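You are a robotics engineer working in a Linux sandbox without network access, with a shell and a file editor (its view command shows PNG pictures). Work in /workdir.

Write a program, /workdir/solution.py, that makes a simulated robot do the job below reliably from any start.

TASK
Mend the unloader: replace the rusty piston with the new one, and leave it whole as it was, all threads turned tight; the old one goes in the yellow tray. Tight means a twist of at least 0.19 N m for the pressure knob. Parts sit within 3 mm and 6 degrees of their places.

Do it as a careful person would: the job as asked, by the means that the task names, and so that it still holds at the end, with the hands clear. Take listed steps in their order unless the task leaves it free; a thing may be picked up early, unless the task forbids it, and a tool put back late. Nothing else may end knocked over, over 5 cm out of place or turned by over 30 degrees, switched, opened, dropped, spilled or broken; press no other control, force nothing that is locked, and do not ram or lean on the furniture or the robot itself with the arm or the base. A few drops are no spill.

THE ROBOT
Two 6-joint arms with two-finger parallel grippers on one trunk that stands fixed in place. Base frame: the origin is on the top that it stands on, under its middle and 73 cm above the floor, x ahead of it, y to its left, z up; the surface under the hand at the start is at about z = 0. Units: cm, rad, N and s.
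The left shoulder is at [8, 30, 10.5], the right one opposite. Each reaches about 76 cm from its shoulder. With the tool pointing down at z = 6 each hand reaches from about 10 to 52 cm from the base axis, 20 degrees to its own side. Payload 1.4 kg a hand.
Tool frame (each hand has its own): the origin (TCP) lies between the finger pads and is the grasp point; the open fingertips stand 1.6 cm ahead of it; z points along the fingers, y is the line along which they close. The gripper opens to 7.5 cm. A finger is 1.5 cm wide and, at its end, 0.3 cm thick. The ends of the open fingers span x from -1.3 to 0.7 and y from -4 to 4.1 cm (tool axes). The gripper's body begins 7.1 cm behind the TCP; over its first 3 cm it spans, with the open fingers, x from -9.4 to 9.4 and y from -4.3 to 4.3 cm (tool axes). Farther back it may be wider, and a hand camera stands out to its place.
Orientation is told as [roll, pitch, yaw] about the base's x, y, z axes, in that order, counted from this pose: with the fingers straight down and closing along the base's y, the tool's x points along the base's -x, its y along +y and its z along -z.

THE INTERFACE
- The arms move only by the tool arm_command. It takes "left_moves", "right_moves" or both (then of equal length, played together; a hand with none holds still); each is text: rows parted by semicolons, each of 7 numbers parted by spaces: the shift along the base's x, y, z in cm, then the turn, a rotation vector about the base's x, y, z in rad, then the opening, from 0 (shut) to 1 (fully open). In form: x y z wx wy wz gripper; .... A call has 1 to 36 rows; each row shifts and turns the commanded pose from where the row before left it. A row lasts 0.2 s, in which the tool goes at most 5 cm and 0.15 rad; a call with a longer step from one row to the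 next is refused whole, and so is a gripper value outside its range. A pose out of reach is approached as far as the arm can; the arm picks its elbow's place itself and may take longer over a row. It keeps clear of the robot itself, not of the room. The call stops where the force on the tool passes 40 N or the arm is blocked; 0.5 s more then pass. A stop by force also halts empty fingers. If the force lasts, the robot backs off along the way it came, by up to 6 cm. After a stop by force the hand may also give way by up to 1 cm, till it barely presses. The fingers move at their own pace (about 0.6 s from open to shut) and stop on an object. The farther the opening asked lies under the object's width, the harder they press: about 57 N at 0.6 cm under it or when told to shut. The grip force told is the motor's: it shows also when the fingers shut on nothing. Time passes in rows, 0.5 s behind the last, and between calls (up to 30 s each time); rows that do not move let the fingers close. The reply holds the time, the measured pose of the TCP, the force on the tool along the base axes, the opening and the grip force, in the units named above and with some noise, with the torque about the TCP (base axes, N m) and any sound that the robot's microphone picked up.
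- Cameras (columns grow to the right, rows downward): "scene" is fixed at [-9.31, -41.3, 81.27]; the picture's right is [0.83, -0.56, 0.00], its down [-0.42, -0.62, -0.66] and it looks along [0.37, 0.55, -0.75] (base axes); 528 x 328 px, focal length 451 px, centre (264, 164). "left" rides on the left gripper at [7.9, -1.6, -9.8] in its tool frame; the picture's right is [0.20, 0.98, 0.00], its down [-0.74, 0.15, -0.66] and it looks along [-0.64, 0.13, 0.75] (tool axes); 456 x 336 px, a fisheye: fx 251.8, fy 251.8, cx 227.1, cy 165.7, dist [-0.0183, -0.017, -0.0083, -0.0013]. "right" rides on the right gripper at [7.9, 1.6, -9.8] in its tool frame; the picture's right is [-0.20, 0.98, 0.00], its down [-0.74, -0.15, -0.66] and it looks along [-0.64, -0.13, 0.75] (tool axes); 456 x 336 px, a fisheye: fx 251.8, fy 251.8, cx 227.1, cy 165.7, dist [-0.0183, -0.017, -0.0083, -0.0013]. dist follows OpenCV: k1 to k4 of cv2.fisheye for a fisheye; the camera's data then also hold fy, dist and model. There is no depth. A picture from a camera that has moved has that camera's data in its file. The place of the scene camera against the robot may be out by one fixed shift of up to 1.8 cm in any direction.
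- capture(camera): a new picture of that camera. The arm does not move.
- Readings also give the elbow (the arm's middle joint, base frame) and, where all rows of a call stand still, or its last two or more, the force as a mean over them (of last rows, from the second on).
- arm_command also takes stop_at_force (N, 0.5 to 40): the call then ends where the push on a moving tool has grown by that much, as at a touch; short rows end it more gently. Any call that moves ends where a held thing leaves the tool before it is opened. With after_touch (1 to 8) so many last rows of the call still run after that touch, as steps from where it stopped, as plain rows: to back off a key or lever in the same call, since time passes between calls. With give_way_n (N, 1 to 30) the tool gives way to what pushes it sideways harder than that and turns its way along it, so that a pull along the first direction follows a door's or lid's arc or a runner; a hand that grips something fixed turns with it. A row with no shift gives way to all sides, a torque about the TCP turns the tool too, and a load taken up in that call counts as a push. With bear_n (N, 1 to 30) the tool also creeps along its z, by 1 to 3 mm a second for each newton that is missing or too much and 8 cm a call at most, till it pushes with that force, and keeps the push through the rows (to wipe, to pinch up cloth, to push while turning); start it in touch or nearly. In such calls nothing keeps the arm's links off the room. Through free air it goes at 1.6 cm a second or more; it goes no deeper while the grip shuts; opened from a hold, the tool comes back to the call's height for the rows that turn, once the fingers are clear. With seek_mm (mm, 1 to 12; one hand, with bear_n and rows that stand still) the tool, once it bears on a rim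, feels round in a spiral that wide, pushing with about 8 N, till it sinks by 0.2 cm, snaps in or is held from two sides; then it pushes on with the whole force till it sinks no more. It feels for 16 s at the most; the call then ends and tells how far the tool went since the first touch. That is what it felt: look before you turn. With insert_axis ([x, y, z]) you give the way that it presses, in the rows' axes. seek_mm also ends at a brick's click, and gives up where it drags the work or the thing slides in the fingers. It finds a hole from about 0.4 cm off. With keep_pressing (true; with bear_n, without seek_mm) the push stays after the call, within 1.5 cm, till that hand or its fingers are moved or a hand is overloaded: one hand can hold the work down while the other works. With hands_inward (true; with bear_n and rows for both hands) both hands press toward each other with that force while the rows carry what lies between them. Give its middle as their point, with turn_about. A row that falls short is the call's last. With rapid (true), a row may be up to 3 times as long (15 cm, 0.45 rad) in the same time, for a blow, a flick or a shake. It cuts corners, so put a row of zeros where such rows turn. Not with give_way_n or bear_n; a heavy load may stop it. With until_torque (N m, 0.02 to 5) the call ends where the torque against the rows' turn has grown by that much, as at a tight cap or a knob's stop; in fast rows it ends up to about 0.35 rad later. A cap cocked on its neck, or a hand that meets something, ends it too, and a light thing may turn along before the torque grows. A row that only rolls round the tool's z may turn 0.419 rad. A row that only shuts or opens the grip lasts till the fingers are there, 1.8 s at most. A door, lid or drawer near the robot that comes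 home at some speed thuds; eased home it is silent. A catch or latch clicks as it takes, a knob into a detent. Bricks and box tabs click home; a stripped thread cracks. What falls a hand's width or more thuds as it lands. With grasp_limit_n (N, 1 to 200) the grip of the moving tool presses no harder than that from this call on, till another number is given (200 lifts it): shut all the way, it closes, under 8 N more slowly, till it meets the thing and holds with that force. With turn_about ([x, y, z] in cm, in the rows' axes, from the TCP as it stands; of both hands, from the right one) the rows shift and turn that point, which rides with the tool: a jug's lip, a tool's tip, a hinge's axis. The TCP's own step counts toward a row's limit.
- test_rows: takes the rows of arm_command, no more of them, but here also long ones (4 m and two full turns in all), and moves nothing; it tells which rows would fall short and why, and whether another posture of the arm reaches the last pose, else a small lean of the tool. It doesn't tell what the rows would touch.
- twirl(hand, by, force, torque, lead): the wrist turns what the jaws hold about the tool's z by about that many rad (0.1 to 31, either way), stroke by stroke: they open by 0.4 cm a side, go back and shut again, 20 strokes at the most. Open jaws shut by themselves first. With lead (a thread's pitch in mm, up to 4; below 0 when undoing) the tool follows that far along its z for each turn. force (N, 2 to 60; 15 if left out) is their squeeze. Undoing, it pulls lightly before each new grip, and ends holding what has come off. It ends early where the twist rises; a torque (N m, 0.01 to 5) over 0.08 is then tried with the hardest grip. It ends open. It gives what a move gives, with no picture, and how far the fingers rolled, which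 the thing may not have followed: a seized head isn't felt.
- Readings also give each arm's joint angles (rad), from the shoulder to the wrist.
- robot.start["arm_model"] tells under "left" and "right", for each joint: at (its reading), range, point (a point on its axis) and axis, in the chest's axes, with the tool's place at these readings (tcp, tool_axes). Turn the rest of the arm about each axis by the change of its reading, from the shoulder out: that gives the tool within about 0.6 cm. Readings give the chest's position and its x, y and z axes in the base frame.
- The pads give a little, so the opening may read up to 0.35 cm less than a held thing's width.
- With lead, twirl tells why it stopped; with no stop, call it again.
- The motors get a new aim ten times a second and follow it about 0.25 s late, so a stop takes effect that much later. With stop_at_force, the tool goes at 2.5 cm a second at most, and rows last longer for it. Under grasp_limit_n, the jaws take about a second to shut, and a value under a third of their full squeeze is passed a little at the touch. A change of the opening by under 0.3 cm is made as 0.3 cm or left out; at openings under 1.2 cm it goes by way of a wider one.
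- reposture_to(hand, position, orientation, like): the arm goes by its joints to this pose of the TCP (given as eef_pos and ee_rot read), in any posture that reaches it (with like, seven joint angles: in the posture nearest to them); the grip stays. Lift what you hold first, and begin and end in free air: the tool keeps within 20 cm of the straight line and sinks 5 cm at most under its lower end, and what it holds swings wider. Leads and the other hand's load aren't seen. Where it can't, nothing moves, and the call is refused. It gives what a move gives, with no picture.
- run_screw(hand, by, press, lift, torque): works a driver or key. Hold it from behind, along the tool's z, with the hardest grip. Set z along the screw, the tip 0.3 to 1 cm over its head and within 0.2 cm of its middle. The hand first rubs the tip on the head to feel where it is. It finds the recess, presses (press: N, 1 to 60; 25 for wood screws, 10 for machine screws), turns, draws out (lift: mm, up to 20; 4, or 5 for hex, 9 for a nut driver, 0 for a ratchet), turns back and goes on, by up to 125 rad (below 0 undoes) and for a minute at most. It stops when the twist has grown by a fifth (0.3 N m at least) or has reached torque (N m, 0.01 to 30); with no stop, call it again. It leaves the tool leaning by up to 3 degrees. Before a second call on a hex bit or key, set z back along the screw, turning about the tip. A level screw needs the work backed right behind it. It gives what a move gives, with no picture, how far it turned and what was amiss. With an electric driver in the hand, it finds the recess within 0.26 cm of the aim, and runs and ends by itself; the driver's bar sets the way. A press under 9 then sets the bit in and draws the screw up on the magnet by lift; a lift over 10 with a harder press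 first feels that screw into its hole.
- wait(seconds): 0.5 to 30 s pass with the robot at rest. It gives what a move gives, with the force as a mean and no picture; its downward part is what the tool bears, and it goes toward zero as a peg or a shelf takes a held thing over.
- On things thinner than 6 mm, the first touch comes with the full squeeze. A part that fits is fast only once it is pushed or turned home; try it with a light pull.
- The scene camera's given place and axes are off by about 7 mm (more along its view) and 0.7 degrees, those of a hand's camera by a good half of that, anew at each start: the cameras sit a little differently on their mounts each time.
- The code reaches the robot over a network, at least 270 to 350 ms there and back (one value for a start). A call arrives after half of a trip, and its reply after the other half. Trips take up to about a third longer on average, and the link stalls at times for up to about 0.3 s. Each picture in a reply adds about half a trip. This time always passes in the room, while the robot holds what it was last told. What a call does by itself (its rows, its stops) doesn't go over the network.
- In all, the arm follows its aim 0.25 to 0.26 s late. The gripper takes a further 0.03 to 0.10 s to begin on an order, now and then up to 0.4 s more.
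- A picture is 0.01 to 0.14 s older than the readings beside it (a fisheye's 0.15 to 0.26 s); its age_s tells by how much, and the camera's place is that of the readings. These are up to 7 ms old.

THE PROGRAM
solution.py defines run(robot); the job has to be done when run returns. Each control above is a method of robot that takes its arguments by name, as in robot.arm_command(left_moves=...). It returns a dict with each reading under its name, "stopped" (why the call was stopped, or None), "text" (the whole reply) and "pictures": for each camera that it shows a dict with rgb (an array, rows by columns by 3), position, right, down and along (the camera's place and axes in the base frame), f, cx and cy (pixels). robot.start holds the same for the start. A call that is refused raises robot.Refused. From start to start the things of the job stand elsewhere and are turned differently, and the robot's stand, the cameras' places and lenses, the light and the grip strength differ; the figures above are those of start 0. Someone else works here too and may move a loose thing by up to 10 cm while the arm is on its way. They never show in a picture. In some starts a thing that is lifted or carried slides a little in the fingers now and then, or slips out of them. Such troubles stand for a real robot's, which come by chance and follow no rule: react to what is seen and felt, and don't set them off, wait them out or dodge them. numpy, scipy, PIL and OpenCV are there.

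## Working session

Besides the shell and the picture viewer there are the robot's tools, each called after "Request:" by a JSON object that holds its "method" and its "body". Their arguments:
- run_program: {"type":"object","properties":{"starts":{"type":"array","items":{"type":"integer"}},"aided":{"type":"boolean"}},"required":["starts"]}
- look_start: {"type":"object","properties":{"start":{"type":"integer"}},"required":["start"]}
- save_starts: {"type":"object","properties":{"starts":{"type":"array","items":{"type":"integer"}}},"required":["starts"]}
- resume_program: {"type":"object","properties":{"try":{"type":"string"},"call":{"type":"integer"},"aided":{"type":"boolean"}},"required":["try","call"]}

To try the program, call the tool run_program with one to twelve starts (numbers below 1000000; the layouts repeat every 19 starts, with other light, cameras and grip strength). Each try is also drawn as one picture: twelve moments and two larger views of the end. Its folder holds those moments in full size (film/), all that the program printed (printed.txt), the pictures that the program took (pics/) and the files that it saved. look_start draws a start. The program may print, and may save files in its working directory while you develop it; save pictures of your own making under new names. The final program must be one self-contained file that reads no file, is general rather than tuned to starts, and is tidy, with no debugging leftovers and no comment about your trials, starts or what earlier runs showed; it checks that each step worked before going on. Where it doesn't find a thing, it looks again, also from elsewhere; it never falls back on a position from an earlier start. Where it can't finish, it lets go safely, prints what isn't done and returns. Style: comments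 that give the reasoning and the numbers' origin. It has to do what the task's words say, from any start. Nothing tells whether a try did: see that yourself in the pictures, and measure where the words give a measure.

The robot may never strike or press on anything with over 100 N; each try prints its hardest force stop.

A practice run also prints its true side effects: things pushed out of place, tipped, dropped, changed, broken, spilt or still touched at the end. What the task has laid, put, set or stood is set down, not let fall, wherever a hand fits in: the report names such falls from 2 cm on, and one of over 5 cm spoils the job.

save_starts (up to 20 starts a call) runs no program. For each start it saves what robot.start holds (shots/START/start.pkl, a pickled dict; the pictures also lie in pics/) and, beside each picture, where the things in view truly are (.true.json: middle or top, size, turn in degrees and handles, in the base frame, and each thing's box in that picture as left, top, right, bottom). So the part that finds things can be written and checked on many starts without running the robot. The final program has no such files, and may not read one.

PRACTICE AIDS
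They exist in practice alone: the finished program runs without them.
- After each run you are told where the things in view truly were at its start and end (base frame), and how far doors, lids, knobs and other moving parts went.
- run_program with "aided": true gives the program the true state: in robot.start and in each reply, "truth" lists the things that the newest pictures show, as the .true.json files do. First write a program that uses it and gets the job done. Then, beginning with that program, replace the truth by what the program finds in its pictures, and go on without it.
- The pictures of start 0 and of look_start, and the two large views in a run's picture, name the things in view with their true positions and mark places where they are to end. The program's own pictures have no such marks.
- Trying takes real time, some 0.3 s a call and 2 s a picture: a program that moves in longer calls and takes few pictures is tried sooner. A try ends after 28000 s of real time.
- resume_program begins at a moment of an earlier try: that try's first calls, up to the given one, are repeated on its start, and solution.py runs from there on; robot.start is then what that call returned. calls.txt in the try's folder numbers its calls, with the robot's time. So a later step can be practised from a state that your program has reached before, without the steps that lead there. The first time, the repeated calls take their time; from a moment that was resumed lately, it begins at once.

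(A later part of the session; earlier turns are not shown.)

Request:
{"method": "run_program", "body": {"starts": [21,25,26,27,29,30,31,33], "aided": true}}

```text
start 21: the program ran to its end; ended at 787 s after 468 calls; force stops 0; side effects: none; picture: runs/035_start21/film.png
truly, at the start (base frame, cm): pressure knob middle [34.5, 7.0, 7.4], turned -90.0 degrees; scrap top [24.4, -5.8, 0.4], turned -85.0 degrees; rotor middle [38.5, -31.0, 1.9], turned -90.0 degrees; red spray tip middle [37.9, 36.5, 2.1], turned -90.0 degrees; green spray tip middle [42.3, 36.5, 2.1], turned -90.0 degrees; nozzle cone middle [35.5, -23.0, 3.4], turned -90.0 degrees; black spray tip middle [33.5, 36.5, 2.1], turned -90.0 degrees; gauze filter middle [29.5, -31.0, 1.3], turned -90.0 degrees; white spray tip middle [29.1, 36.5, 2.1], turned -90.0 degrees; nozzle inlet body middle [35.5, -42.0, 2.2], turned -90.0 degrees; yellow spray tip middle [24.7, 36.5, 2.1], turned -90.0 degrees; hour meter middle [23.5, 44.0, 1.3], turned -102.0 degrees; leaflet middle [62.9, -42.0, 13.3], turned -90.0 degrees; control panel middle [37.0, 56.5, 2.3], turned -90.0 degrees; leaflet middle [57.5, 6.8, 13.3], turned -86.0 degrees; pressure gauge middle [23.3, 52.0, 1.4], turned -65.0 degrees
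truly, at the end (base frame, cm): pressure knob middle [34.5, 7.0, 7.4], turned 57.0 degrees; rusty piston middle [24.4, -5.8, 2.6], turned -174.0 degrees; scrap top [24.4, -5.8, 0.4], turned -85.0 degrees; yellow spray tip middle [24.7, 36.5, 2.1], turned -90.0 degrees; white spray tip middle [29.1, 36.5, 2.1], turned -90.0 degrees; gauze filter middle [29.5, -31.0, 1.3], turned -90.0 degrees; black spray tip middle [33.5, 36.5, 2.1], turned -90.0 degrees; hour meter middle [23.5, 44.0, 1.3], turned -102.0 degrees; red spray tip middle [37.9, 36.5, 2.1], turned -90.0 degrees; nozzle cone middle [35.5, -23.0, 3.4], turned -90.0 degrees; nozzle inlet body middle [35.5, -42.0, 2.2], turned -90.0 degrees; rotor middle [38.5, -31.0, 1.9], turned -90.0 degrees; green spray tip middle [42.3, 36.5, 2.1], turned -90.0 degrees; control panel middle [37.0, 56.5, 2.3], turned -90.0 degrees; yellow tray middle [24.4, -5.8, 1.1], turned -85.0 degrees; leaflet middle [62.9, -42.0, 13.3], turned -90.0 degrees
['END', 'cpu 83 t 786.7 calls 468']

start 25: the program ran to its end; ended at 427 s after 218 calls; force stops 0; side effects: none; picture: runs/035_start25/film.png
truly, at the start (base frame, cm): new piston middle [19.8, 8.7, 2.2], turned 161.0 degrees; pressure knob middle [29.5, -3.0, 7.4], turned -90.0 degrees; scrap top [15.1, -5.1, 0.4], turned -130.0 degrees; green spray tip middle [37.3, 26.5, 2.1], turned -90.0 degrees; red spray tip middle [32.9, 26.5, 2.1], turned -90.0 degrees; nozzle cone middle [30.5, -33.0, 3.4], turned -90.0 degrees; black spray tip middle [28.5, 26.5, 2.1], turned -90.0 degrees; rotor middle [33.5, -41.0, 1.9], turned -90.0 degrees; white spray tip middle [24.1, 26.5, 2.1], turned -90.0 degrees; control panel middle [32.0, 46.5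, 2.3], turned -90.0 degrees; gauze filter middle [24.5, -41.0, 1.3], turned -90.0 degrees; yellow spray tip middle [19.7, 26.5, 2.1], turned -90.0 degrees; hour meter middle [18.5, 34.0, 1.3], turned -102.0 degrees; leaflet middle [57.9, 46.5, 13.3], turned -90.0 degrees; nozzle inlet body middle [30.5, -52.0, 2.2], turned -90.0 degrees; pressure gauge middle [18.3, 42.0, 1.4], turned -65.0 degrees
truly, at the end (base frame, cm): new piston middle [18.4, -4.9, 1.2], turned -104.0 degrees; piston guide middle [22.2, -16.2, 1.1], turned -39.0 degrees; blue spring middle [37.2, -11.9, 1.6], turned -66.0 degrees; pressure knob middle [30.2, -14.7, 3.0], turned -48.0 degrees; rusty piston middle [15.3, -5.2, 2.6], turned -155.0 degrees; scrap top [15.1, -5.1, 0.4], turned -130.0 degrees; hour meter middle [18.5, 34.0, 1.3], turned -102.0 degrees; yellow spray tip middle [19.7, 26.5, 2.1], turned -90.0 degrees; nozzle cone middle [30.5, -33.0, 3.4], turned -90.0 degrees; white spray tip middle [24.1, 26.5, 2.1], turned -90.0 degrees; pressure gauge middle [18.3, 42.0, 1.4], turned -65.0 degrees; gauze filter middle [24.5, -41.0, 1.3], turned -90.0 degrees; black spray tip middle [28.5, 26.5, 2.1], turned -90.0 degrees; red spray tip middle [32.9, 26.5, 2.1], turned -90.0 degrees; rotor middle [33.5, -41.0, 1.9], turned -90.0 degrees; soap knob middle [18.8, 48.9, 0.9], turned -130.0 degrees
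['Stopped: no hand can get at the new piston. Not done: new piston to the valve, guide to the valve, spring to the valve, knob to the valve.', 'END', 'cpu 79 t 426.5 calls 218']

start 26: the program ran to its end; ended at 696 s after 430 calls; force stops 0; side effects: none; picture: runs/035_start26/film.png
truly, at the start (base frame, cm): new piston middle [28.5, 26.9, 2.2], turned -143.0 degrees; pressure knob middle [29.5, 12.0, 7.4], turned -90.0 degrees; scrap top [38.0, 17.6, 0.4], turned 14.0 degrees; rotor middle [33.5, -26.0, 1.9], turned -90.0 degrees; green spray tip middle [37.3, 41.5, 2.1], turned -90.0 degrees; nozzle inlet body middle [30.5, -37.0, 2.2], turned -90.0 degrees; yellow tray middle [38.0, 17.6, 1.1], turned 14.0 degrees; red spray tip middle [32.9, 41.5, 2.1], turned -90.0 degrees; nozzle cone middle [30.5, -18.0, 3.4], turned -90.0 degrees; black spray tip middle [28.5, 41.5, 2.1], turned -90.0 degrees; gauze filter middle [24.5, -26.0, 1.3], turned -90.0 degrees; leaflet middle [57.9, -37.0, 13.3], turned -90.0 degrees; white spray tip middle [24.1, 41.5, 2.1], turned -90.0 degrees; leaflet middle [56.2, 14.5, 13.3], turned -90.0 degrees; yellow spray tip middle [19.7, 41.5, 2.1], turned -90.0 degrees; hour meter middle [18.5, 49.0, 1.3], turned -102.0 degrees
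truly, at the end (base frame, cm): pressure knob middle [29.5, 12.0, 7.4], turned 151.0 degrees; rusty piston middle [38.7, 17.9, 2.6], turned -56.0 degrees; scrap top [38.0, 17.6, 0.4], turned 14.0 degrees; yellow spray tip middle [19.7, 41.5, 2.1], turned -90.0 degrees; white spray tip middle [24.1, 41.5, 2.1], turned -90.0 degrees; gauze filter middle [24.5, -26.0, 1.3], turned -90.0 degrees; black spray tip middle [28.5, 41.5, 2.1], turned -90.0 degrees; nozzle inlet body middle [30.5, -37.0, 2.2], turned -90.0 degrees; red spray tip middle [32.9, 41.5, 2.1], turned -90.0 degrees; rotor middle [33.5, -26.0, 1.9], turned -90.0 degrees; hour meter middle [18.5, 49.0, 1.3], turned -102.0 degrees; nozzle cone middle [30.5, -18.0, 3.4], turned -90.0 degrees; green spray tip middle [37.3, 41.5, 2.1], turned -90.0 degrees; yellow tray middle [38.0, 17.6, 1.1], turned 14.0 degrees; pressure gauge middle [18.3, 57.0, 1.4], turned -65.0 degrees; control panel middle [32.0, 61.5, 2.3], turned -90.0 degrees
['END', 'cpu 43 t 696.3 calls 430']

start 27: the program ran to its end; ended at 659 s after 394 calls; force stops 0; side effects: none; picture: runs/035_start27/film.png
truly, at the start (base frame, cm): new piston middle [37.0, -9.5, 2.2], turned 72.0 degrees; pressure knob middle [29.5, -3.0, 7.4], turned -90.0 degrees; scrap top [20.1, -16.1, 0.4], turned -68.0 degrees; green spray tip middle [37.3, 26.5, 2.1], turned -90.0 degrees; red spray tip middle [32.9, 26.5, 2.1], turned -90.0 degrees; nozzle cone middle [30.5, -33.0, 3.4], turned -90.0 degrees; black spray tip middle [28.5, 26.5, 2.1], turned -90.0 degrees; rotor middle [33.5, -41.0, 1.9], turned -90.0 degrees; white spray tip middle [24.1, 26.5, 2.1], turned -90.0 degrees; control panel middle [32.0,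 46.5, 2.3], turned -90.0 degrees; gauze filter middle [24.5, -41.0, 1.3], turned -90.0 degrees; leaflet middle [57.9, 46.5, 13.3], turned -90.0 degrees; nozzle inlet body middle [30.5, -52.0, 2.2], turned -90.0 degrees; yellow tray middle [20.1, -16.1, 1.1], turned -68.0 degrees; pressure gauge middle [18.3, 42.0, 1.4], turned -65.0 degrees; leaflet middle [57.9, -52.0, 13.3], turned -90.0 degrees
truly, at the end (base frame, cm): new piston middle [29.5, -3.0, 5.2], turned 88.0 degrees; pressure knob middle [29.5, -3.0, 7.4], turned 61.0 degrees; rusty piston middle [20.1, -16.3, 2.6], turned -93.0 degrees; scrap top [20.1, -16.1, 0.4], turned -68.0 degrees; nozzle cone middle [30.5, -33.0, 3.4], turned -90.0 degrees; gauze filter middle [24.5, -41.0, 1.3], turned -90.0 degrees; rotor middle [33.5, -41.0, 1.9], turned -90.0 degrees; yellow tray middle [20.1, -16.1, 1.1], turned -68.0 degrees; nozzle inlet body middle [30.5, -52.0, 2.2], turned -90.0 degrees; leaflet middle [57.9, 46.5, 13.3], turned -90.0 degrees; leaflet middle [57.9, -52.0, 13.3], turned -90.0 degrees; leaflet middle [51.1, -3.2, 13.3], turned -87.0 degrees
['END', 'cpu 34 t 658.6 calls 394']

start 29: the program ran to its end; ended at 726 s after 413 calls; force stops 0; side effects: none; picture: runs/035_start29/film.png
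truly, at the start (base frame, cm): new piston middle [40.1, -10.4, 2.2], turned 129.0 degrees; pressure knob middle [34.5, 2.0, 7.4], turned -90.0 degrees; scrap top [20.7, 13.9, 0.4], turned 5.0 degrees; red spray tip middle [37.9, 31.5, 2.1], turned -90.0 degrees; green spray tip middle [42.3, 31.5, 2.1], turned -90.0 degrees; nozzle cone middle [35.5, -28.0, 3.4], turned -90.0 degrees; black spray tip middle [33.5, 31.5, 2.1], turned -90.0 degrees; rotor middle [38.5, -36.0, 1.9], turned -90.0 degrees; white spray tip middle [29.1, 31.5, 2.1], turned -90.0 degrees; gauze filter middle [29.5, -36.0, 1.3], turned -90.0 degrees; yellow spray tip middle [24.7, 31.5, 2.1], turned -90.0 degrees; nozzle inlet body middle [35.5, -47.0, 2.2], turned -90.0 degrees; hour meter middle [23.5, 39.0, 1.3], turned -102.0 degrees; control panel middle [37.0, 51.5, 2.3], turned -90.0 degrees; pressure gauge middle [23.3, 47.0, 1.4], turned -65.0 degrees; yellow tray middle [20.7, 13.9, 1.1], turned 5.0 degrees
truly, at the end (base frame, cm): pressure knob middle [34.5, 2.0, 7.4], turned 84.0 degrees; rusty piston middle [21.0, 14.2, 2.6], turned -92.0 degrees; scrap top [20.7, 13.9, 0.4], turned 5.0 degrees; yellow spray tip middle [24.7, 31.5, 2.1], turned -90.0 degrees; white spray tip middle [29.1, 31.5, 2.1], turned -90.0 degrees; gauze filter middle [29.5, -36.0, 1.3], turned -90.0 degrees; black spray tip middle [33.5, 31.5, 2.1], turned -90.0 degrees; nozzle cone middle [35.5, -28.0, 3.4], turned -90.0 degrees; red spray tip middle [37.9, 31.5, 2.1], turned -90.0 degrees; rotor middle [38.5, -36.0, 1.9], turned -90.0 degrees; yellow tray middle [20.7, 13.9, 1.1], turned 5.0 degrees; nozzle inlet body middle [35.5, -47.0, 2.2], turned -90.0 degrees; green spray tip middle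 [42.3, 31.5, 2.1], turned -90.0 degrees; control panel middle [37.0, 51.5, 2.3], turned -90.0 degrees; leaflet middle [62.9, -47.0, 13.3], turned -90.0 degrees
['Planning anew: the right hand has no clear way to [19.4 -4.8  7. ].', 'END', 'cpu 94 t 725.6 calls 413']

start 30: the program ran to its end; ended at 766 s after 456 calls; force stops 0; side effects: none; picture: runs/035_start30/film.png
truly, at the start (base frame, cm): new piston middle [10.4, 17.2, 2.2], turned -50.0 degrees; pressure knob middle [24.5, 12.0, 7.4], turned -90.0 degrees; scrap top [20.9, -4.9, 0.4], turned -92.0 degrees; leaflet middle [52.9, -37.0, 13.3], turned -90.0 degrees; rotor middle [28.5, -26.0, 1.9], turned -90.0 degrees; green spray tip middle [32.3, 41.5, 2.1], turned -90.0 degrees; red spray tip middle [27.9, 41.5, 2.1], turned -90.0 degrees; nozzle inlet body middle [25.5, -37.0, 2.2], turned -90.0 degrees; nozzle cone middle [25.5, -18.0, 3.4], turned -90.0 degrees; leaflet middle [48.7, 11.0, 13.3], turned -98.0 degrees; black spray tip middle [23.5, 41.5, 2.1], turned -90.0 degrees; white spray tip middle [19.1, 41.5, 2.1], turned -90.0 degrees; yellow tray middle [20.9, -4.9, 1.1], turned -92.0 degrees; leaflet middle [52.9, 61.5, 13.3], turned -90.0 degrees; control panel middle [27.0, 61.5, 2.3], turned -90.0 degrees; pressure gauge middle [13.3, 57.0, 1.4], turned -65.0 degrees
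truly, at the end (base frame, cm): pressure knob middle [24.5, 12.0, 7.4], turned 108.0 degrees; rusty piston middle [21.0, -6.1, 2.6], turned -147.0 degrees; scrap top [20.9, -4.9, 0.4], turned -92.0 degrees; nozzle inlet body middle [25.5, -37.0, 2.2], turned -90.0 degrees; black spray tip middle [23.5, 41.5, 2.1], turned -90.0 degrees; white spray tip middle [19.1, 41.5, 2.1], turned -90.0 degrees; gauze filter middle [19.5, -26.0, 1.3], turned -90.0 degrees; red spray tip middle [27.9, 41.5, 2.1], turned -90.0 degrees; yellow spray tip middle [14.7, 41.5, 2.1], turned -90.0 degrees; rotor middle [28.5, -26.0, 1.9], turned -90.0 degrees; green spray tip middle [32.3, 41.5, 2.1], turned -90.0 degrees; nozzle cone middle [25.5, -18.0, 3.4], turned -90.0 degrees; hour meter middle [13.5, 49.0, 1.3], turned -102.0 degrees; pressure gauge middle [13.3, 57.0, 1.4], turned -65.0 degrees; control panel middle [27.0, 61.5, 2.3], turned -90.0 degrees; yellow tray middle [20.9, -4.9, 1.1], turned -92.0 degrees
['END', 'cpu 84 t 765.8 calls 456']

start 31: the program ran to its end; ended at 671 s after 387 calls; force stops 0; side effects: none; picture: runs/035_start31/film.png
truly, at the start (base frame, cm): new piston middle [29.2, 4.3, 2.2], turned 32.0 degrees; pressure knob middle [34.5, 2.0, 7.4], turned -90.0 degrees; scrap top [26.9, -11.2, 0.4], turned -87.0 degrees; red spray tip middle [37.9, 31.5, 2.1], turned -90.0 degrees; green spray tip middle [42.3, 31.5, 2.1], turned -90.0 degrees; nozzle cone middle [35.5, -28.0, 3.4], turned -90.0 degrees; black spray tip middle [33.5, 31.5, 2.1], turned -90.0 degrees; rotor middle [38.5, -36.0, 1.9], turned -90.0 degrees; white spray tip middle [29.1, 31.5, 2.1], turned -90.0 degrees; gauze filter middle [29.5,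 -36.0, 1.3], turned -90.0 degrees; yellow spray tip middle [24.7, 31.5, 2.1], turned -90.0 degrees; nozzle inlet body middle [35.5, -47.0, 2.2], turned -90.0 degrees; hour meter middle [23.5, 39.0, 1.3], turned -102.0 degrees; control panel middle [37.0, 51.5, 2.3], turned -90.0 degrees; yellow tray middle [26.9, -11.2, 1.1], turned -87.0 degrees; pressure gauge middle [23.3, 47.0, 1.4], turned -65.0 degrees
truly, at the end (base frame, cm): pressure knob middle [34.5, 2.0, 7.4], turned 6.0 degrees; rusty piston middle [27.3, -11.4, 2.6], turned -48.0 degrees; scrap top [26.9, -11.2, 0.4], turned -87.0 degrees; yellow spray tip middle [24.7, 31.5, 2.1], turned -90.0 degrees; hour meter middle [23.5, 39.0, 1.3], turned -102.0 degrees; white spray tip middle [29.1, 31.5, 2.1], turned -90.0 degrees; gauze filter middle [29.5, -36.0, 1.3], turned -90.0 degrees; black spray tip middle [33.5, 31.5, 2.1], turned -90.0 degrees; nozzle cone middle [35.5, -28.0, 3.4], turned -90.0 degrees; red spray tip middle [37.9, 31.5, 2.1], turned -90.0 degrees; rotor middle [38.5, -36.0, 1.9], turned -90.0 degrees; nozzle inlet body middle [35.5, -47.0, 2.2], turned -90.0 degrees; green spray tip middle [42.3, 31.5, 2.1], turned -90.0 degrees; yellow tray middle [26.9, -11.2, 1.1], turned -87.0 degrees; control panel middle [37.0, 51.5, 2.3], turned -90.0 degrees; leaflet middle [62.9, -47.0, 13.3], turned -90.0 degrees
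['END', 'cpu 55 t 670.8 calls 387']

start 33: the program ran to its end; ended at 793 s after 464 calls; force stops 0; side effects: none; picture: runs/035_start33/film.png
truly, at the start (base frame, cm): new piston middle [29.7, 26.5, 2.2], turned -135.0 degrees; pressure knob middle [34.5, 12.0, 7.4], turned -90.0 degrees; scrap top [35.1, -5.6, 0.4], turned -123.0 degrees; rotor middle [38.5, -26.0, 1.9], turned -90.0 degrees; nozzle inlet body middle [35.5, -37.0, 2.2], turned -90.0 degrees; red spray tip middle [37.9, 41.5, 2.1], turned -90.0 degrees; green spray tip middle [42.3, 41.5, 2.1], turned -90.0 degrees; nozzle cone middle [35.5, -18.0, 3.4], turned -90.0 degrees; gauze filter middle [29.5, -26.0, 1.3], turned -90.0 degrees; black spray tip middle [33.5, 41.5, 2.1], turned -90.0 degrees; white spray tip middle [29.1, 41.5, 2.1], turned -90.0 degrees; yellow spray tip middle [24.7, 41.5, 2.1], turned -90.0 degrees; leaflet middle [62.9, -37.0, 13.3], turned -90.0 degrees; leaflet middle [57.8, 9.6, 13.3], turned -98.0 degrees; yellow tray middle [35.1, -5.6, 1.1], turned -123.0 degrees; hour meter middle [23.5, 49.0, 1.3], turned -102.0 degrees
truly, at the end (base frame, cm): pressure knob middle [34.5, 12.0, 7.4], turned 14.0 degrees; rusty piston middle [35.6, -5.7, 2.6], turned -74.0 degrees; scrap top [35.1, -5.6, 0.4], turned -123.0 degrees; yellow spray tip middle [24.7, 41.5, 2.1], turned -90.0 degrees; white spray tip middle [29.1, 41.5, 2.1], turned -90.0 degrees; gauze filter middle [29.5, -26.0, 1.3], turned -90.0 degrees; black spray tip middle [33.5, 41.5, 2.1], turned -90.0 degrees; nozzle inlet body middle [35.5, -37.0, 2.2], turned -90.0 degrees; hour meter middle [23.5, 49.0, 1.3], turned -102.0 degrees; red spray tip middle [37.9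, 41.5, 2.1], turned -90.0 degrees; nozzle cone middle [35.5, -18.0, 3.4], turned -90.0 degrees; green spray tip middle [42.3, 41.5, 2.1], turned -90.0 degrees; pressure gauge middle [23.3, 57.0, 1.4], turned -65.0 degrees; yellow tray middle [35.1, -5.6, 1.1], turned -123.0 degrees; soap knob middle [23.8, 63.9, 0.9], turned -130.0 degrees; control panel middle [37.0, 61.5, 2.3], turned -90.0 degrees
['END', 'cpu 68 t 792.4 calls 464']
```

```bash
cd /workdir; python anom.py runs/035_start* | grep -v HELD | cut -c1-200
```

```text
runs/035_start21 wiggles 4 {'take': 12, 'park': 5, 'inse': 7} cpu 83 t 786.7 calls 468
   insert left new piston #18 |   DROP drop=new:valve:0.9
   recover new piston #188 t3 | > recover new piston #188 t346.7
   park left new piston #211  |   GRASP new piston left spin 1.03 pitch 0.7 op 4.4
   take_bench new piston #234 |    #244 t439.4 l n3 [2F[0.6, 0.6, -0.8] Tz0.01 op0.0 !! stopped in row 3 (left hand): the held thing left the tool; the commanded pose is now the measured one
   recover new piston #244 t4 | > recover new piston #244 t439.4
   recover new piston #244 t4 |   GRASP new piston left spin 1.23 pitch 0.7 op 4.4
runs/035_start25 wiggles 0 {'take': 7, 'park': 3, 'inse': 1} cpu 79 t 426.5 calls 218
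   insert right new piston #1 |   DROP drop=new:valve:0.9
   recover new piston #182 t3 | > recover new piston #182 t318.0
   recover new piston #182 t3 |   PART new piston #202 [ 10.88 -20.45   0.42] tilt 96 believed 95 same at [ 7.72 14.93  0.79]
   take_bench new piston #203 |   PART new piston #206 [  9.1  -22.24   0.43] tilt 96 believed 95 CHANGED at [ 9.49 16.62  0.78]
   take_bench new piston #211 |   GRASP new piston None
   take_bench new piston #211 | Stopped: no hand can get at the new piston. Not done: new piston to the valve, guide to the valve, spring to the valve, knob to the valve.
runs/035_start26 wiggles 5 {'take': 11, 'park': 5, 'inse': 6} cpu 43 t 696.3 calls 430
   insert left spring guide # |   DROP drop=spring:steal:0
     INVALVE spring #299 0.39 [0.  0.  7.5]
     INVALVE spring #305 0.33 [-0.3  0.   7.5]
   recover spring #320 t497.8 | > recover spring #320 t497.8
     INVALVE spring #323 0.13 [-0.08  0.08  5.7 ]
runs/035_start27 wiggles 12 {'take': 8, 'park': 3, 'inse': 4} cpu 34 t 658.6 calls 394
   take_valve knob #41 t72.4 |   VALVEFIX [-0.31  0.15 -0.14]
   insert right spring guide  |   SLID spring #262 [-0.06 -0.02  1.41]
runs/035_start29 wiggles 4 {'take': 11, 'park': 6, 'inse': 7} cpu 94 t 725.6 calls 413
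   park left guide #129 t240. |   DROP drop=guide:bench:0.9
   recover guide #135 t251.6 | > recover guide #135 t251.6
   park right new piston #179 |   DROP drop=new:valve:0.9
   recover new piston #186 t3 | > recover new piston #186 t370.4
   recover new piston #186 t3 |   GRASP new piston right spin -1.11 pitch 0.7 op 4.4
   take_bench spring #299 t53 |   PART spring #301 [ 0.64 -0.13  0.03] tilt 0 believed 0 CHANGED at [40.42 13.09  1.45]
runs/035_start30 wiggles 5 {'take': 11, 'park': 5, 'inse': 6} cpu 84 t 765.8 calls 456
     TRAY err [ 0.2  -1.38] 0.23550045014678744
   insert left guide new pist |   DROP drop=guide:steal:0
     INVALVE guide #290 0.30 [0.23 0.3  7.2 ]
     INVALVE guide #293 0.30 [0.23 0.07 7.4 ]
   recover guide #308 t469.6 | > recover guide #308 t469.6
     INVALVE guide #311 0.18 [-0.08 -0.08  4.2 ]
runs/035_start31 wiggles 4 {'take': 10, 'park': 4, 'inse': 6} cpu 55 t 670.8 calls 387
   insert left knob spring #2 |   DROP drop=knob:valve:0.9
   recover knob #275 t460.2 | > recover knob #275 t460.2
   recover knob #275 t460.2 |   GRASP knob left spin 0.68 pitch 0.7 op 7.1
runs/035_start33 wiggles 4 {'take': 15, 'park': 7, 'inse': 8} cpu 68 t 792.4 calls 464
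   park left knob #81 t187.4 |   DROP drop=knob:bench:0.9
   recover knob #87 t199.9 | > recover knob #87 t199.9
   take_bench knob #267 t443. |   PART knob #271 [ 0.23  0.03 -0.08] tilt 90 believed 90 CHANGED at [18.12 11.31  2.38]
   park left knob #284 t471.2 |   PART knob #297 [ 0.07 -0.06 -0.08] tilt 90 believed 90 CHANGED at [23.17 11.38  2.38]
   park left knob #284 t471.2 |   GRASP knob left spin -0.25 pitch 0.7 op 7.1
   take_bench knob #298 t488. |   PART knob #300 [ 0.09  0.15 -0.18] tilt 90 believed 90 CHANGED at [23.12 11.21  2.48]
   take_bench knob #298 t488. |   GRASP knob right spin -2.21 pitch -0.57 op 7.1
   park right knob #314 t524. |   PART knob #329 [-0.2  -0.01 -0.18] tilt 180 believed 180 CHANGED at [25.53  3.55  3.21]
   park right knob #314 t524. |   GRASP knob left spin 0.00 pitch 0.7 op 7.1
   park left knob #341 t573.3 |   PART knob #356 [ 0.13  0.   -0.36] tilt 90 believed 90 CHANGED at [24.01 12.26  2.66]
   park left knob #341 t573.3 |   GRASP knob left spin -0.91 pitch -0.57 op 7.1
   take_bench knob #357 t593. |   PART knob #364 [ 0.02 -0.16 -0.17] tilt 90 believed 90 CHANGED at [24.1  12.38  2.47]
   take_bench knob #357 t593. |   GRASP knob left spin -0.90 pitch 0.7 op 7.1
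```

```bash
cd /workdir; cat src/55_plan.py src/50_bench.py
```

```text
# ----------------------------------------------------------------------------- planning

SPINS = span(1.8, 0.15)  # the wrist rolls 2.06 either way
LEANS = (0.3, 0.5, 0.7, -0.3, -0.45, -0.57)  # beyond these the camera or the heels are lower than the fingertips
SKEWS = (0.4, -0.4, 0.8, -0.8, np.pi / 2)  # the shutting fingers turn a part square, or take it by its ends

# The way that the hand points, its pitch, and how far it is open before it shuts.
Grasp = namedtuple("Grasp", "arm yaw pitch opening")


def raised(arm, pose, height):
    """The pose moved up or down till the lowest point of hand and load is at a height."""
    return lifted(pose, height - arm.skin(pose)[:, 2].min())


def route(bench, arm, goal):
    """Up, across and down to the goal, as low as is clear of everything; or None."""
    here, opening = arm.pose(), max(arm.opening, arm.grip)
    lowest = max(raised(arm, pose, TRANSIT).point[2] for pose in (here, goal))
    for margin, slide in ((1.2, arm.slide), (0.3, arm.slide), (0.3, 0.0)):
        for height in np.arange(max(lowest, min(here.point[2], goal.point[2])), 24.0, 1.0):
            up, over = (lifted(pose, max(height - pose.point[2], 0.0)) for pose in (here, goal))
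            probes = arm.path(up, over, step=1.0)
            if probes is None:
                break
            if all(arm.skin(pose, opening)[:, 2].min() > TRANSIT - 0.5
                   and bench.clearance(arm.skin(pose, opening, slide)) > margin for pose in probes[1:] or probes):
                legs = [arm.path(here, up, step=1.5), arm.path(up, over), arm.path(over, goal, step=1.5)]
                # A row of standstill at each corner keeps the lagging arm from cutting it.
                return None if None in legs else [pose for leg in legs for pose in leg + leg[-1:]]
    return None


def merit(bench, arm, pose, part, opening, rise=1.0):
    """How good a pose is for taking or leaving a part; None if the hand does not reach it,
    does not fit there or cannot rise from it."""
    above = arm.leaned(lifted(pose, rise), 0.25) if arm.slack(pose) > 0.03 else None
    if above is None:
        return None
    position, axes = arm.tool_at(pose)
    # The camera's line of sight to the fingers must be free as well.
    sight = np.linspace(0.45, 1.0, 8)[:, None] * arm.mount[0]
    in_valve = apart(pose.point, bench.valve.foot) < 1.0
    points = [hand_points(opening), sight] + ([] if in_valve or arm.load is None else [arm.load.skin()])
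    gap = bench.clearance(position + np.vstack(points) @ axes.T, without=part)
    if in_valve:
        gap = min(gap, 0.2)  # the fingertips come that near its neck at any spin
    elif gap < 0.4:
        return None
    return (min(gap, 2.0) - 12 * length(above.tilt - pose.tilt) - length(pose.tilt)
            - 0.15 * abs(pose.spin - arm.pose().spin) - 0.1 * abs(pose.spin))


def ranked(bench, arm, poses, part, openings, rise=1.0):
    """The numbers of the poses that will do, the best first. One opening may stand for all."""
    merits = {n: merit(bench, arm, pose, part, opening, rise)
              for n, (pose, opening) in enumerate(zip(poses, np.broadcast_to(openings, len(poses)))) if pose}
    for n in sorted((n for n in merits if merits[n] is not None), key=lambda n: -merits[n]):
        if arm.permits(poses[n]):
            yield n


def grasp_pose(grasp, part, solid):
    """The empty hand's pose round a part on the bench; None if the fingers cannot get low enough."""
    closing = heading(grasp.yaw + np.pi / 2)
    point, tilt = solid.foot + part.hold * UP, -grasp.pitch * closing
    if solid.tilt > 0.1 or grasp.pitch:
        pinch, floor = solid.foot + part.pinch * solid.axis, solid.middle[2] - solid.extent(-UP)
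        point = pinch - (pinch - solid.middle) @ closing * closing + 0.6 * turn(tilt) @ UP
        point[2] = max(point[2], floor + least_height(grasp.pitch))
        if point[2] - finger_depth(grasp.pitch) > pinch[2] - 0.35:
            return None
    return Pose(point, wrapped(grasp.yaw - grasp.arm.bearing(point)), tilt)


def best_grasp(bench, arm, part, solid, pitches, skews):
    """An arm's best grasp at one of the pitches, or None. On a fallen part a lean has to right it.

    The fingers close across a lying part, or askew to that.
    """
    bare = copy(arm)
    bare.empty()
    yaws = arm.bearing(solid.middle) + SPINS
    if abs(solid.axis[2]) < 0.99:
        yaws = direction(solid.axis) + np.r_[skews, np.add(skews, np.pi)]
    for spare in (SPARE, SPARE / 2):
        grasps, poses = [], []
        for yaw, pitch in product(yaws, pitches):
            half_width = max(solid.extent(heading(yaw + side)) for side in (np.pi / 2, -np.pi / 2))
            grasp = Grasp(arm, yaw, pitch, 2 * (half_width + spare))
            pose = grasp_pose(grasp, part, solid)
            if pose is not None and grasp.opening < FULL_OPENING and (
                    not pitch or landing(part, solid.in_axes(*bare.tool_at(pose)))[1] < max(solid.tilt - 0.3, 0.1)):
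                grasps.append(grasp)
                poses.append(pose)
        for n in ranked(bench, bare, poses, part, [grasp.opening for grasp in grasps]):
            return grasps[n]
    return None


def plan_grasp(bench, arms, part, solid, direct=False):
    """The grasp that best helps to get a part upright into the first of the arms, or None.

    A standing part is taken from above: by that arm, or by the other to pass it on; beyond
    their reach, with a lean. A fallen one is taken with a lean towards its top, so that the
    opposite lean stands it up; failing that from above, to lay it down turned. With direct,
    only the first of these ways counts.
    """
    above, leaning, askew = ([0.0], [0.0]), (LEANS, [0.0]), ([0.0], SKEWS)
    if solid.tilt < 0.1:
        ways, arms = [above, leaning], arms[:1] if direct else arms
    else:
        ways, arms = [leaning, above, askew], sorted(arms, key=lambda arm: apart(arm.base, solid.middle))
    return next(filter(None, (best_grasp(bench, arm, part, solid, *way)
                              for way in ways[:1 if direct else None] for arm in arms)), None)


def landed(arm, part, pose):
    """The Solid that the load will be when it has been let go at a pose."""
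    return resting(part, landing(part, arm.load)[1], direction(arm.tool_at(pose)[1] @ arm.load.axis), pose.point)


def parking_pose(bench, arm, part, arms):
    """Where to set the load down: clear of all else, near the valve, and fit for the next grasp."""
    spots = bench.places(1.5)
    gaps = [bench.room(spots) - 4.5, bench.to_tray(spots) - 3.0, bench.to_plate(spots) - 3.5,
            apart(spots, bench.valve.foot) - 8.0]
    gap = np.min(gaps + [apart(spots, other.solid.middle) - 5.0 for other in bench.parts if other.solid], 0)
    # An arm works best from 20 to 38 cm from its foot.
    strain = sum(np.maximum(abs(apart(spots, user.base) - 29.0) - 9.0, 0) for user in {arm, arms[0]})
    order = np.argsort(0.2 * apart(spots, bench.valve.foot) + 0.25 * strain - np.minimum(gap, 2.5))
    for spot in spots[order[gap[order] > 0]][:80]:
        poses = [Pose(spot, spin) for spin in SPINS]
        for n in ranked(bench, arm, poses, part, part.opening):
            # It may come to rest a cm off and, if it lies, a little askew.
            solids = [landed(arm, part, Pose(spot + side * heading(arm.bearing(spot)), SPINS[n] + 0.25 * side))
                      for side in (-1, 1)]
            if all(plan_grasp(bench, arms, part, solid, direct=True) for solid in solids):
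                return poses[n]
            if abs(solids[0].axis[2]) > 0.99:  # another spin would leave it just the same
                break
    return None


def tray_pose(bench, arm, part):
    """Where to set the load down in the tray, as near its middle as the arm reaches; or None."""
    offsets = grid(span(2.0, 1.0), span(3.5, 1.75), [TRAY_FLOOR]) @ turn(bench.tray.yaw * UP).T
    for lean, offset in product((0.0, 0.3), offsets[np.argsort(length(offsets))]):
        poses = [arm.leaned(Pose(bench.tray.centre + offset, spin), lean) for spin in SPINS]
        for n in ranked(bench, arm, poses, part, part.opening):
            return poses[n]
    return None


def viewpoints(bench, arms, places):
    """Poses from which a hand's camera looks over the bench: arm, pose and which places show well."""
    for arm, place, spin in product(arms, bench.places(6.0), (0.0, 1.3, -1.3)):
        pose = arm.leaned(Pose(at(place, 12.0), spin), 0.6) if NEAR_FOOT < apart(place, arm.base) < 50 else None
        if pose is not None and bench.clearance(arm.skin(pose, FULL_OPENING)) > 1.5:
            view = arm.view_from(pose)
            # At 28 cm a pixel is 1.1 mm, a tenth of the piston's stem.
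            yield arm, pose, view.sees(places + UP, bench.solids(), 1.0) & (length(places - view.eye) < 28)


# ---------------------------------------------------------------------------- the bench

LEAFLET_SLOPE = 0.42  # how far its face leans back for each cm of height, at the least
OWN_HALF_WIDTH = 25.0  # the tape lines lie so far from the valve; beyond them is other work
NEIGHBOUR_HEIGHT, NEIGHBOUR_LEAFLETS = 7.5, 18.0  # its tallest thing; its leaflets' x from the valve
TRUNK = Solid(((6.0, 0.0, 10.0), (3.5, 10.0, 90.0)), np.zeros(3), UP)
ARM_FEET = [Solid(((4.0, 0.0, 12.0),), foot, UP) for foot in grid([6.0], [30.0, -30.0])]
ARM_PLATE_HALF = (3.7, 10.2)

PLAIN = 1.45  # so many times a part's least contrast is more than anything else on the bench has
IN_VALVE = 0.4  # the contrast from which a part counts as seen in the valve

Tray = namedtuple("Tray", "centre yaw")
Edge = namedtuple("Edge", "point normal")  # the leaflet's foot; the normal points into it


def box_distance(points, centre, yaw, half, top):
    local = (points - at(centre, 0.0)) @ turn(yaw * UP)
    out = np.concatenate([abs(local[..., :2]) - half, local[..., 2:] - top], -1)
    return length(np.maximum(out, 0)) + np.minimum(out.max(-1), 0)


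class Bench:
    """What stands on the bench, as far as it has been seen."""

    def __init__(self, valve, parts):
        self.valve, self.parts, self.tray = valve, parts, None
        # Until it is seen, the leaflet counts as standing as near as leaves room to work.
        self.leaflet = Edge(valve.foot + 7.0 * X, X)

    def solids(self, without=None):
        return self.valve.solids() + [part.solid for part in self.parts
                                      if part.solid is not None and part is not without]

    def room(self, places):
        """How far places lie inside this job's part of the bench."""
        level = places * [1, 1, 0]
        gaps = [box_distance(level, column.foot, 0.0, ARM_PLATE_HALF, 9.0) for column in ARM_FEET]
        return np.min(gaps + [(self.leaflet.point - places) @ self.leaflet.normal, places[..., 0] - 2.0,
                              OWN_HALF_WIDTH + 2.0 - abs(places[..., 1] - self.valve.foot[1]),
                              TRUNK.distance(level + 5 * UP)], 0)

    def to_tray(self, points):
        if self.tray is None:
            return np.full(points.shape[:-1], np.inf)
        return box_distance(points, *self.tray, TRAY_HALF, TRAY_RIM)

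    def to_tray_wall(self, points):
        """The wall slopes in by about 0.6 cm."""
        return np.maximum(abs(self.to_tray(points - 20 * UP) + 0.3) - 0.3, points[..., 2] - TRAY_RIM)

    def to_plate(self, points):
        return box_distance(points, self.valve.foot, self.valve.yaw, PLATE_HALF, 1.0)

    def floor(self, places):
        """The points on which things stand at these places."""
        level = places * [1, 1, 0]
        return level + np.where(self.to_tray(level) < 0, TRAY_FLOOR, 0.0)[..., None] * UP

    def clearance(self, points, without=None):
        """The least distance from the points to anything but the bench top."""
        inside = OWN_HALF_WIDTH + 1.0 - abs(points[:, 1] - self.valve.foot[1])
        leaflet = LEAFLET_SLOPE * points[:, 2] + np.where(
            inside > 0, (self.leaflet.point - points) @ self.leaflet.normal,
            self.valve.foot[0] + NEIGHBOUR_LEAFLETS - points[:, 0])
        neighbours = np.maximum(inside, points[:, 2] - NEIGHBOUR_HEIGHT)
        gaps = [solid.distance(points) for solid in self.solids(without) + [TRUNK, *ARM_FEET]]
        return np.min(gaps + [0.9 * leaflet, neighbours, self.to_tray_wall(points), self.to_plate(points)])

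    def places(self, step):
        """A grid over this job's part of the bench."""
        places = self.valve.foot + grid(span(36.0, step), span(OWN_HALF_WIDTH, step))
        return places[self.room(places) > 0]

    def colour(self, view):
        """Scale the view's layers to the bench top, where enough of it shows."""
        places = self.places(1.5)
        places = places[(self.to_tray(places) > 1) & (self.to_plate(places) > 1)]
        balance(view, places[view.sees(places, self.solids())])
        return view


def balance(view, places):
    if len(places) > 20:
        columns, rows = view.project(places).astype(int).T
        view.set_colours(np.median(view.rgb[rows, columns], 0))


def find_leaflet(views, bench):
    """The straight line beyond the valve where grey bench turns into white paper, or None."""
    best, best_score = None, 12.0
    for yaw in span(0.24, 0.03):
        normal = heading(yaw)
        feet = bench.valve.foot + np.arange(5.0, 28.0, 0.2)[:, None] * X
        points = feet[:, None] + span(15.0, 1.0)[:, None] * np.cross(UP, normal)
        scores = np.zeros(len(feet))
        for view in views:
            before, beyond = (view.value(BRIGHT, points + gap * normal) for gap in (-0.6, 0.5))
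            paper = (before < 1.35) & (view.value(YELLOW, points + 0.5 * normal) < 0.45 * beyond)
            scores += (np.clip((beyond - before) / 0.4, -1, 1) * paper * view.sees(points)).sum(1)
        if scores.max() > best_score:
            best, best_score = Edge(feet[np.argmax(scores)], normal), scores.max()
    return best


def find_tray(views, bench):
    """The rectangle of the tray's size that covers the most yellow and the least bare bench."""
    step = 0.4
    xs, ys = np.arange(0.0, 60.0, step), bench.valve.foot[1] + span(OWN_HALF_WIDTH + 6, step)
    # At half its height the tray's near and far side overhang its outline alike.
    points = grid(xs, ys, [TRAY_RIM / 2]).reshape(len(xs), len(ys), 3)
    votes = np.zeros(points.shape[:2])
    for view in views:
        bright, yellowness, redness = (view.value(layer, points) for layer in (BRIGHT, YELLOW, RED))
        yellow = (yellowness > 0.55 * bright) & (bright > 0.4) & (view.value(GREEN, points) > 0)
        bare = (abs(yellowness) + abs(redness) < 0.2) & (abs(bright - 1) < 0.35)
        votes += (1.0 * yellow - bare) * view.sees(points, bench.solids()) * (bench.room(points) > -3)
    votes = np.clip(votes, -1, 1).astype(np.float32)
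    # The tape lines and the valve's brass cannot fill a third of the rectangle.
    best, best_score = None, 0.35
    window = grid(span(9.2, step), span(9.2, step))
    for yaw in np.arange(0, np.pi, 0.07):
        shape = box_distance(window, np.zeros(3), yaw, np.add(TRAY_HALF, 0.3), 1.0) < 0
        shape = shape.reshape(round(np.sqrt(len(window))), -1) / shape.sum()
        scores = cv2.filter2D(votes, -1, shape, borderType=cv2.BORDER_CONSTANT)
        if scores.max() > best_score:
            best, best_score = Tray(at(points.reshape(-1, 3)[np.argmax(scores)], 0.0), yaw), scores.max()
    if best is not None and bench.tray is not None:
        # Where only a part of it shows, the known place is the better one as long as it fits.
        if votes[box_distance(points, *bench.tray, np.add(TRAY_HALF, 0.3), 9.0) < 0].mean() > best_score - 0.05:
            return bench.tray
    return best


def free_pixels(view, bench, part, solids):
    """A mask of the pixels that show neither the hand nor another known thing."""
    columns, rows = (np.arange(1.0, size, 3.0) for size in view.size)
    places = view.on_level(grid(columns, rows)[:, :2], 0.0)
    free = (view.sees(places, bench.solids(without=part) + [TRUNK, *ARM_FEET, *solids], margin=0.4)
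            & (bench.room(places) > 0.4) & (bench.to_plate(places) > 0.4))
    free = cv2.resize(np.float32(free.reshape(len(columns), -1).T), tuple(view.size),
                      interpolation=cv2.INTER_NEAREST)
    if part.layer == STEEL:  # any edge counts for steel, so those of tray, tape and brass must go
        yellow = np.uint8(view.layers[YELLOW] > 0.4 * view.layers[BRIGHT] + 0.1)
        free *= 1 - cv2.dilate(cv2.erode(yellow, np.ones((2, 2))), np.ones((7, 7)))
    return free


def colours_agree(view, part, solid):
    """Whether a match has the part's tint, and a red disc at its near end just if the part has one there."""
    inside = (solid.skin() + solid.middle) / 2
    tint = np.median(view.value(BLUE, inside) / (view.value(BRIGHT, inside) + 0.02))
    if abs(np.clip(tint, -0.7, 0.7) - part.tint) > 0.35:
        return False
    side = np.sign((view.eye - solid.middle) @ solid.axis)
    end = solid.middle + side * part.height / 2 * solid.axis
    shows = side * unit(view.eye - end) @ solid.axis > 0.25 and view.sees(end[None])[0]
    if not shows or RED not in [layer for _, _, layer in part.marks]:
        return True
    return is_red(*(view.value(layer, end) for layer in (RED, GREEN, BRIGHT))) == (side > 0)


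def resting(part, tilt, yaw, place):
    """The part as it stands or lies on a point, with its middle over it."""
    solid = part.about(place, np.cos(tilt) * UP + np.sin(tilt) * heading(yaw))
    return part.placed(solid.foot + solid.extent(-UP) * UP, solid.axis)


def matches(view, part, bench, near, radius, attitudes, free):
    """The part's best contrast and Solid for each attitude and each tile of the bench round a place."""
    tiles = near + grid(*[3.0 * span(np.ceil(radius / 3.0 - 0.5), 1.0)] * 2)
    for tile in bench.floor(tiles[(apart(tiles, near) < radius + 1.0) & (bench.room(tiles) > -1.0)]):
        pixel = length(tile - view.eye) / view.focal[0]  # its width in cm there
        if pixel > 0.14 or not view.sees(tile + grid([-1, 1], [-1, 1], [0.0, part.height])).any():
            continue
        shifts = grid(*[span(1.5, 1.8 * pixel)] * 2)
        for tilt, yaw in attitudes:
            solid = resting(part, tilt, yaw, tile)
            outline = part_outline(part, solid, view.eye, step=0.3)
            pixels, normals = view.edges(outline)
            # Within a tile each point moves in the picture along a nearly straight line.
            slopes = np.array([view.project(outline.points + way / 2) - view.project(outline.points - way / 2)
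                               for way in (X, Y)])
            scores = contrast(view, outline, pixels + np.tensordot(shifts[:, :2], slopes, 1), normals, 1.3, free)
            if scores.max() > 0.6 * part.sure:
                yield scores.max(), part.placed(solid.foot + shifts[np.argmax(scores)], solid.axis)


def find_part(view, part, bench, near, radius, fallen=True, likely=UP, solids=()):
    """The part on the bench within a radius of a place: its contrast and its Solid (or None).

    With fallen it may also lie or stand on its head; any but the likely axis has to fit better.
    """
    free = free_pixels(view, bench, part, solids)
    best = part.sure, None
    for tilt in (0.0, *part.tilts)[:None if fallen else 1]:
        yaws = np.arange(28) * np.pi / 14 if tilt % np.pi else [0.0]
        found = sorted(matches(view, part, bench, near, radius, [(tilt, yaw) for yaw in yaws], free),
                       key=lambda match: -match[0])
        for solid in islice((solid for _, solid in found if colours_agree(view, part, solid)), 5):
            yaw_doubt = 0.15 if tilt % np.pi else 1e-3
            solid = fit_part(view, part, solid, [0.3, 0.3, 0.15, 1e-3, 1e-3, yaw_doubt], reaches=(3, 2, 2))
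            if part.reversible and solid.axis @ likely < -0.5:
                solid = part.about(solid.middle, -solid.axis)
            outline = part_outline(part, solid, view.eye)
            score = contrast_in_place(view, outline, free)
            if part.band and tilt:  # the ring looks alike from both ends; only the steel tells where the stem lies
                score = (score + contrast_in_place(view, kept(outline, outline.layers == STEEL), free)) / 2
            score *= 1.0 if solid.axis @ likely > 0.95 else 0.9 if tilt < np.pi else 0.8
            if score > best[0]:
                best = score, solid
    return best


def find_in_valve(view, part, bench, solids=()):
    """The part where it sits in the valve, or on top of what is in there: its contrast and Solid."""
    solids, foot = bench.solids(without=part) + list(solids), bench.valve.foot
    best = 0.0, None
    for z in np.arange(part.seat - 0.8, part.clear + 0.3, 0.2):
        solid = part.placed(at(foot, z))
        outline = part_outline(part, solid, view.eye)
        outline = kept(outline, view.sees(outline.points, solids, margin=-0.1))
        if len(outline.points) < 15:
            continue
        play = np.clip(0.3 * (z - part.seat), 0.08, 0.6)  # the higher it is, the less it is guided
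        outline, shift = shifted_onto_edges(view, outline, grid(*[span(play, 0.08)] * 2), 1.3)
        score = contrast_in_place(view, outline) * (1 - 0.3 * length(shift))
        if score > best[0]:
            best = score, part.placed(solid.foot + shift)
    return best


def find_load(view, part, solid, tool_axes):
    """A held part as the picture shows it. It stays square to the pads, but may have slid down."""
    def fitted(start, doubt):
        fit = fit_part(view, part, start, [0.2, 0.03, doubt, 0.003, 0.01, 0.003], tool_axes, reaches=(5, 3, 2, 1.5))
        return sharpness(view, visible(view, part_outline(part, fit, view.eye), ())), fit

    # Along the sight line a shift hardly shows, so the search runs along the way down only.
    outline = visible(view, part_outline(part, solid, view.eye), ())
    if len(outline.points) < 10:
        return solid
    _, shift = shifted_onto_edges(view, outline, np.arange(-0.6 * part.height, 1.2, 0.08)[:, None] * UP, 1.3)
    firm, slid = fitted(solid, 0.1), fitted(part.placed(solid.foot + shift, solid.axis), 0.2)
    return slid[1] if slid[0] > 1.1 * firm[0] else firm[1]


def sharpness(view, outline):
    """How strong the edges are that lie right on an outline."""
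    pixels, normals = view.edges(outline)
    offsets, strength = strongest_edges(view, outline.layers, pixels, normals, 2)
    return np.mean(np.tanh(np.maximum(strength, 0) / 0.1) / (1 + (offsets / 0.7) ** 2))
```

```bash
cd /workdir; grep -n -A60 "DROP" runs/035_start25/out.txt | grep -v "^.*   #" | cut -c1-170; cat ds.py
```

```text
191:  DROP drop=new:valve:0.9
195-> recover new piston #182 t318.0
198-> locate new piston #184 t320.4
200-  FOUND new piston #187 r28.0 0.25 None
202-  FOUND new piston #190 r28.0 0.32 (array([44.21, -9.18,  0.73]), 95)
204-  FOUND new piston #193 r28.0 0.25 None
206-  FOUND new piston #196 r28.0 0.25 None
208-  FOUND new piston #199 r28.0 0.28 (array([ 15.99, -13.61,   1.24]), 95)
210-  FOUND new piston #202 r28.0 0.38 (array([ 7.72, 14.93,  0.79]), 95)
211-  PART new piston #202 [ 10.88 -20.45   0.42] tilt 96 believed 95 same at [ 7.72 14.93  0.79]
212-  GRASP new piston left spin 1.39 pitch 0.0 op 7.0
213-> take_from_bench new piston #203 t384.9
214-> rest right #203 t384.9
217-  FOUND new piston #206 r3.5 0.26 (array([ 9.49, 16.62,  0.78]), 95)
218-  FOUND new piston #206 r12.0 0.25 None
219-  PART new piston #206 [  9.1  -22.24   0.43] tilt 96 believed 95 CHANGED at [ 9.49 16.62  0.78]
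220-  GRASP new piston right spin 1.66 pitch 0.0 op 5.7
221-> take_from_bench new piston #211 t402.7
222-> rest left #211 t402.7
224-Planning anew: the right hand has no clear way to [ 9.5 16.6  9.1].
225-  GRASP new piston None
226-> make_room new piston #217 t413.6
227-Stopped: no hand can get at the new piston. Not done: new piston to the valve, guide to the valve, spring to the valve, knob to the valve.
228-> withdraw  #217 t413.6
229-> rest right #217 t413.6
231-END
232-cpu 79 t 426.5 calls 218
"""dataset of logged views"""
import pickle,glob,numpy as np,cv2
import sol
from sol import *
np.set_printoptions(suppress=True,precision=2,linewidth=200)
NAMES={'knob':'pressure knob','spring':'blue spring','guide':'piston guide','rusty piston':'rusty piston','new piston':'new piston'}
class S: pass
def steps(run):
    out=[]
    for l in open(run+'/out.txt'):
        if l.startswith('> '):
            w=l.split(); out.append((int(w[-2][1:]),' '.join(w[1:-2])))
    return out
def load(run):
    D=pickle.load(open(run+'/log.pkl','rb')); st=steps(run); out=[]
    lastb=[v['bench'] for v in D['views'] if v['bench']][-1]
    for v in D['views']:
        name,kw,o=D['log'][v['n']]; s=S(); s.run=run; s.n=v['n']; s.side=v['side']; s.raw=v
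        s.step=[x for n,x in st if n<v['n'] and x.split()[0] in('take','take_from_valve','take_from_bench','park','scrap','insert','survey','set_down','recover')][-1]
        s.pic=o['pictures'][v['side'] or 'scene']; s.tool=v['tool']; s.load=v['load'] and Solid(*v['load'])
        s.parts={p.name:p for p in make_parts()}
        for n,pl,so in v['parts']: s.parts[n].place=pl; s.parts[n].solid=so and s.parts[n].placed(*so)
        b=v['bench'] or lastb; s.bench=Bench(Valve(*b['valve']),list(s.parts.values())); s.bench.tray=b['tray'] and Tray(*b['tray']); s.bench.leaflet=Edge(*b['leaflet'])
        s.truth={}
        if o.get('truth') is not None:
            off=s.bench.valve.foot-D['valve']
            for t in o['truth']:
                for k,n in NAMES.items():
                    if t['name']==n: s.truth[k]=(np.array(t['centre'])+off,t['tilt'],t)
        out.append(s)
    return out
def view(s):
    v=View(s.pic,s.raw['mount'],s.raw['opening'])
    if s.side: v.eye,v.axes=s.raw['eye'].copy(),s.raw['axes'].copy()
    return s.bench.colour(v)
def held(s): p,a=s.tool; return Solid(s.load.sections,p+a@s.load.foot,a@s.load.axis)
def crop(v,P,half=40,scale=4,pts=(),gain=None,text=''):
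    u=np.round(v.project(np.array(P,float))).astype(int); M=np.float32([[scale,0,-(u[0]-half)*scale+(scale-1)/2],[0,scale,-(u[1]-half)*scale+(scale-1)/2]])
    im=v.rgb if gain is None else v.rgb*gain
    im=np.ascontiguousarray(np.clip(cv2.warpAffine(im,M,(2*half*scale,)*2,flags=cv2.INTER_CUBIC),0,255).astype(np.uint8))
    for col,Q in zip([(0,255,0),(255,0,255),(0,255,255)],pts):
        for q in v.project(Q):
            x,y=(M@[q[0],q[1],1]).round().astype(int)
            if 0<=x<im.shape[1] and 0<=y<im.shape[0]: im[y,x]=col; im[y,min(x+1,im.shape[1]-1)]=col
    if text: cv2.putText(im,text,(2,12),0,.4,(255,255,0),1)
    return im
def show(ims,cols,f='v/a.png'):
    h=max(i.shape[0] for i in ims); w=max(i.shape[1] for i in ims); r=-(-len(ims)//cols); o=np.zeros((r*h,cols*w,3),np.uint8)
    for k,i in enumerate(ims): o[k//cols*h:k//cols*h+i.shape[0],k%cols*w:k%cols*w+i.shape[1]]=i
    cv2.imwrite(f,o[...,::-1])
def runs(*pats): return sorted([r for p in pats for r in glob.glob(f'runs/{p}_start*')],key=lambda r:(r.split('_')[0],int(r.split('start')[1])))
```

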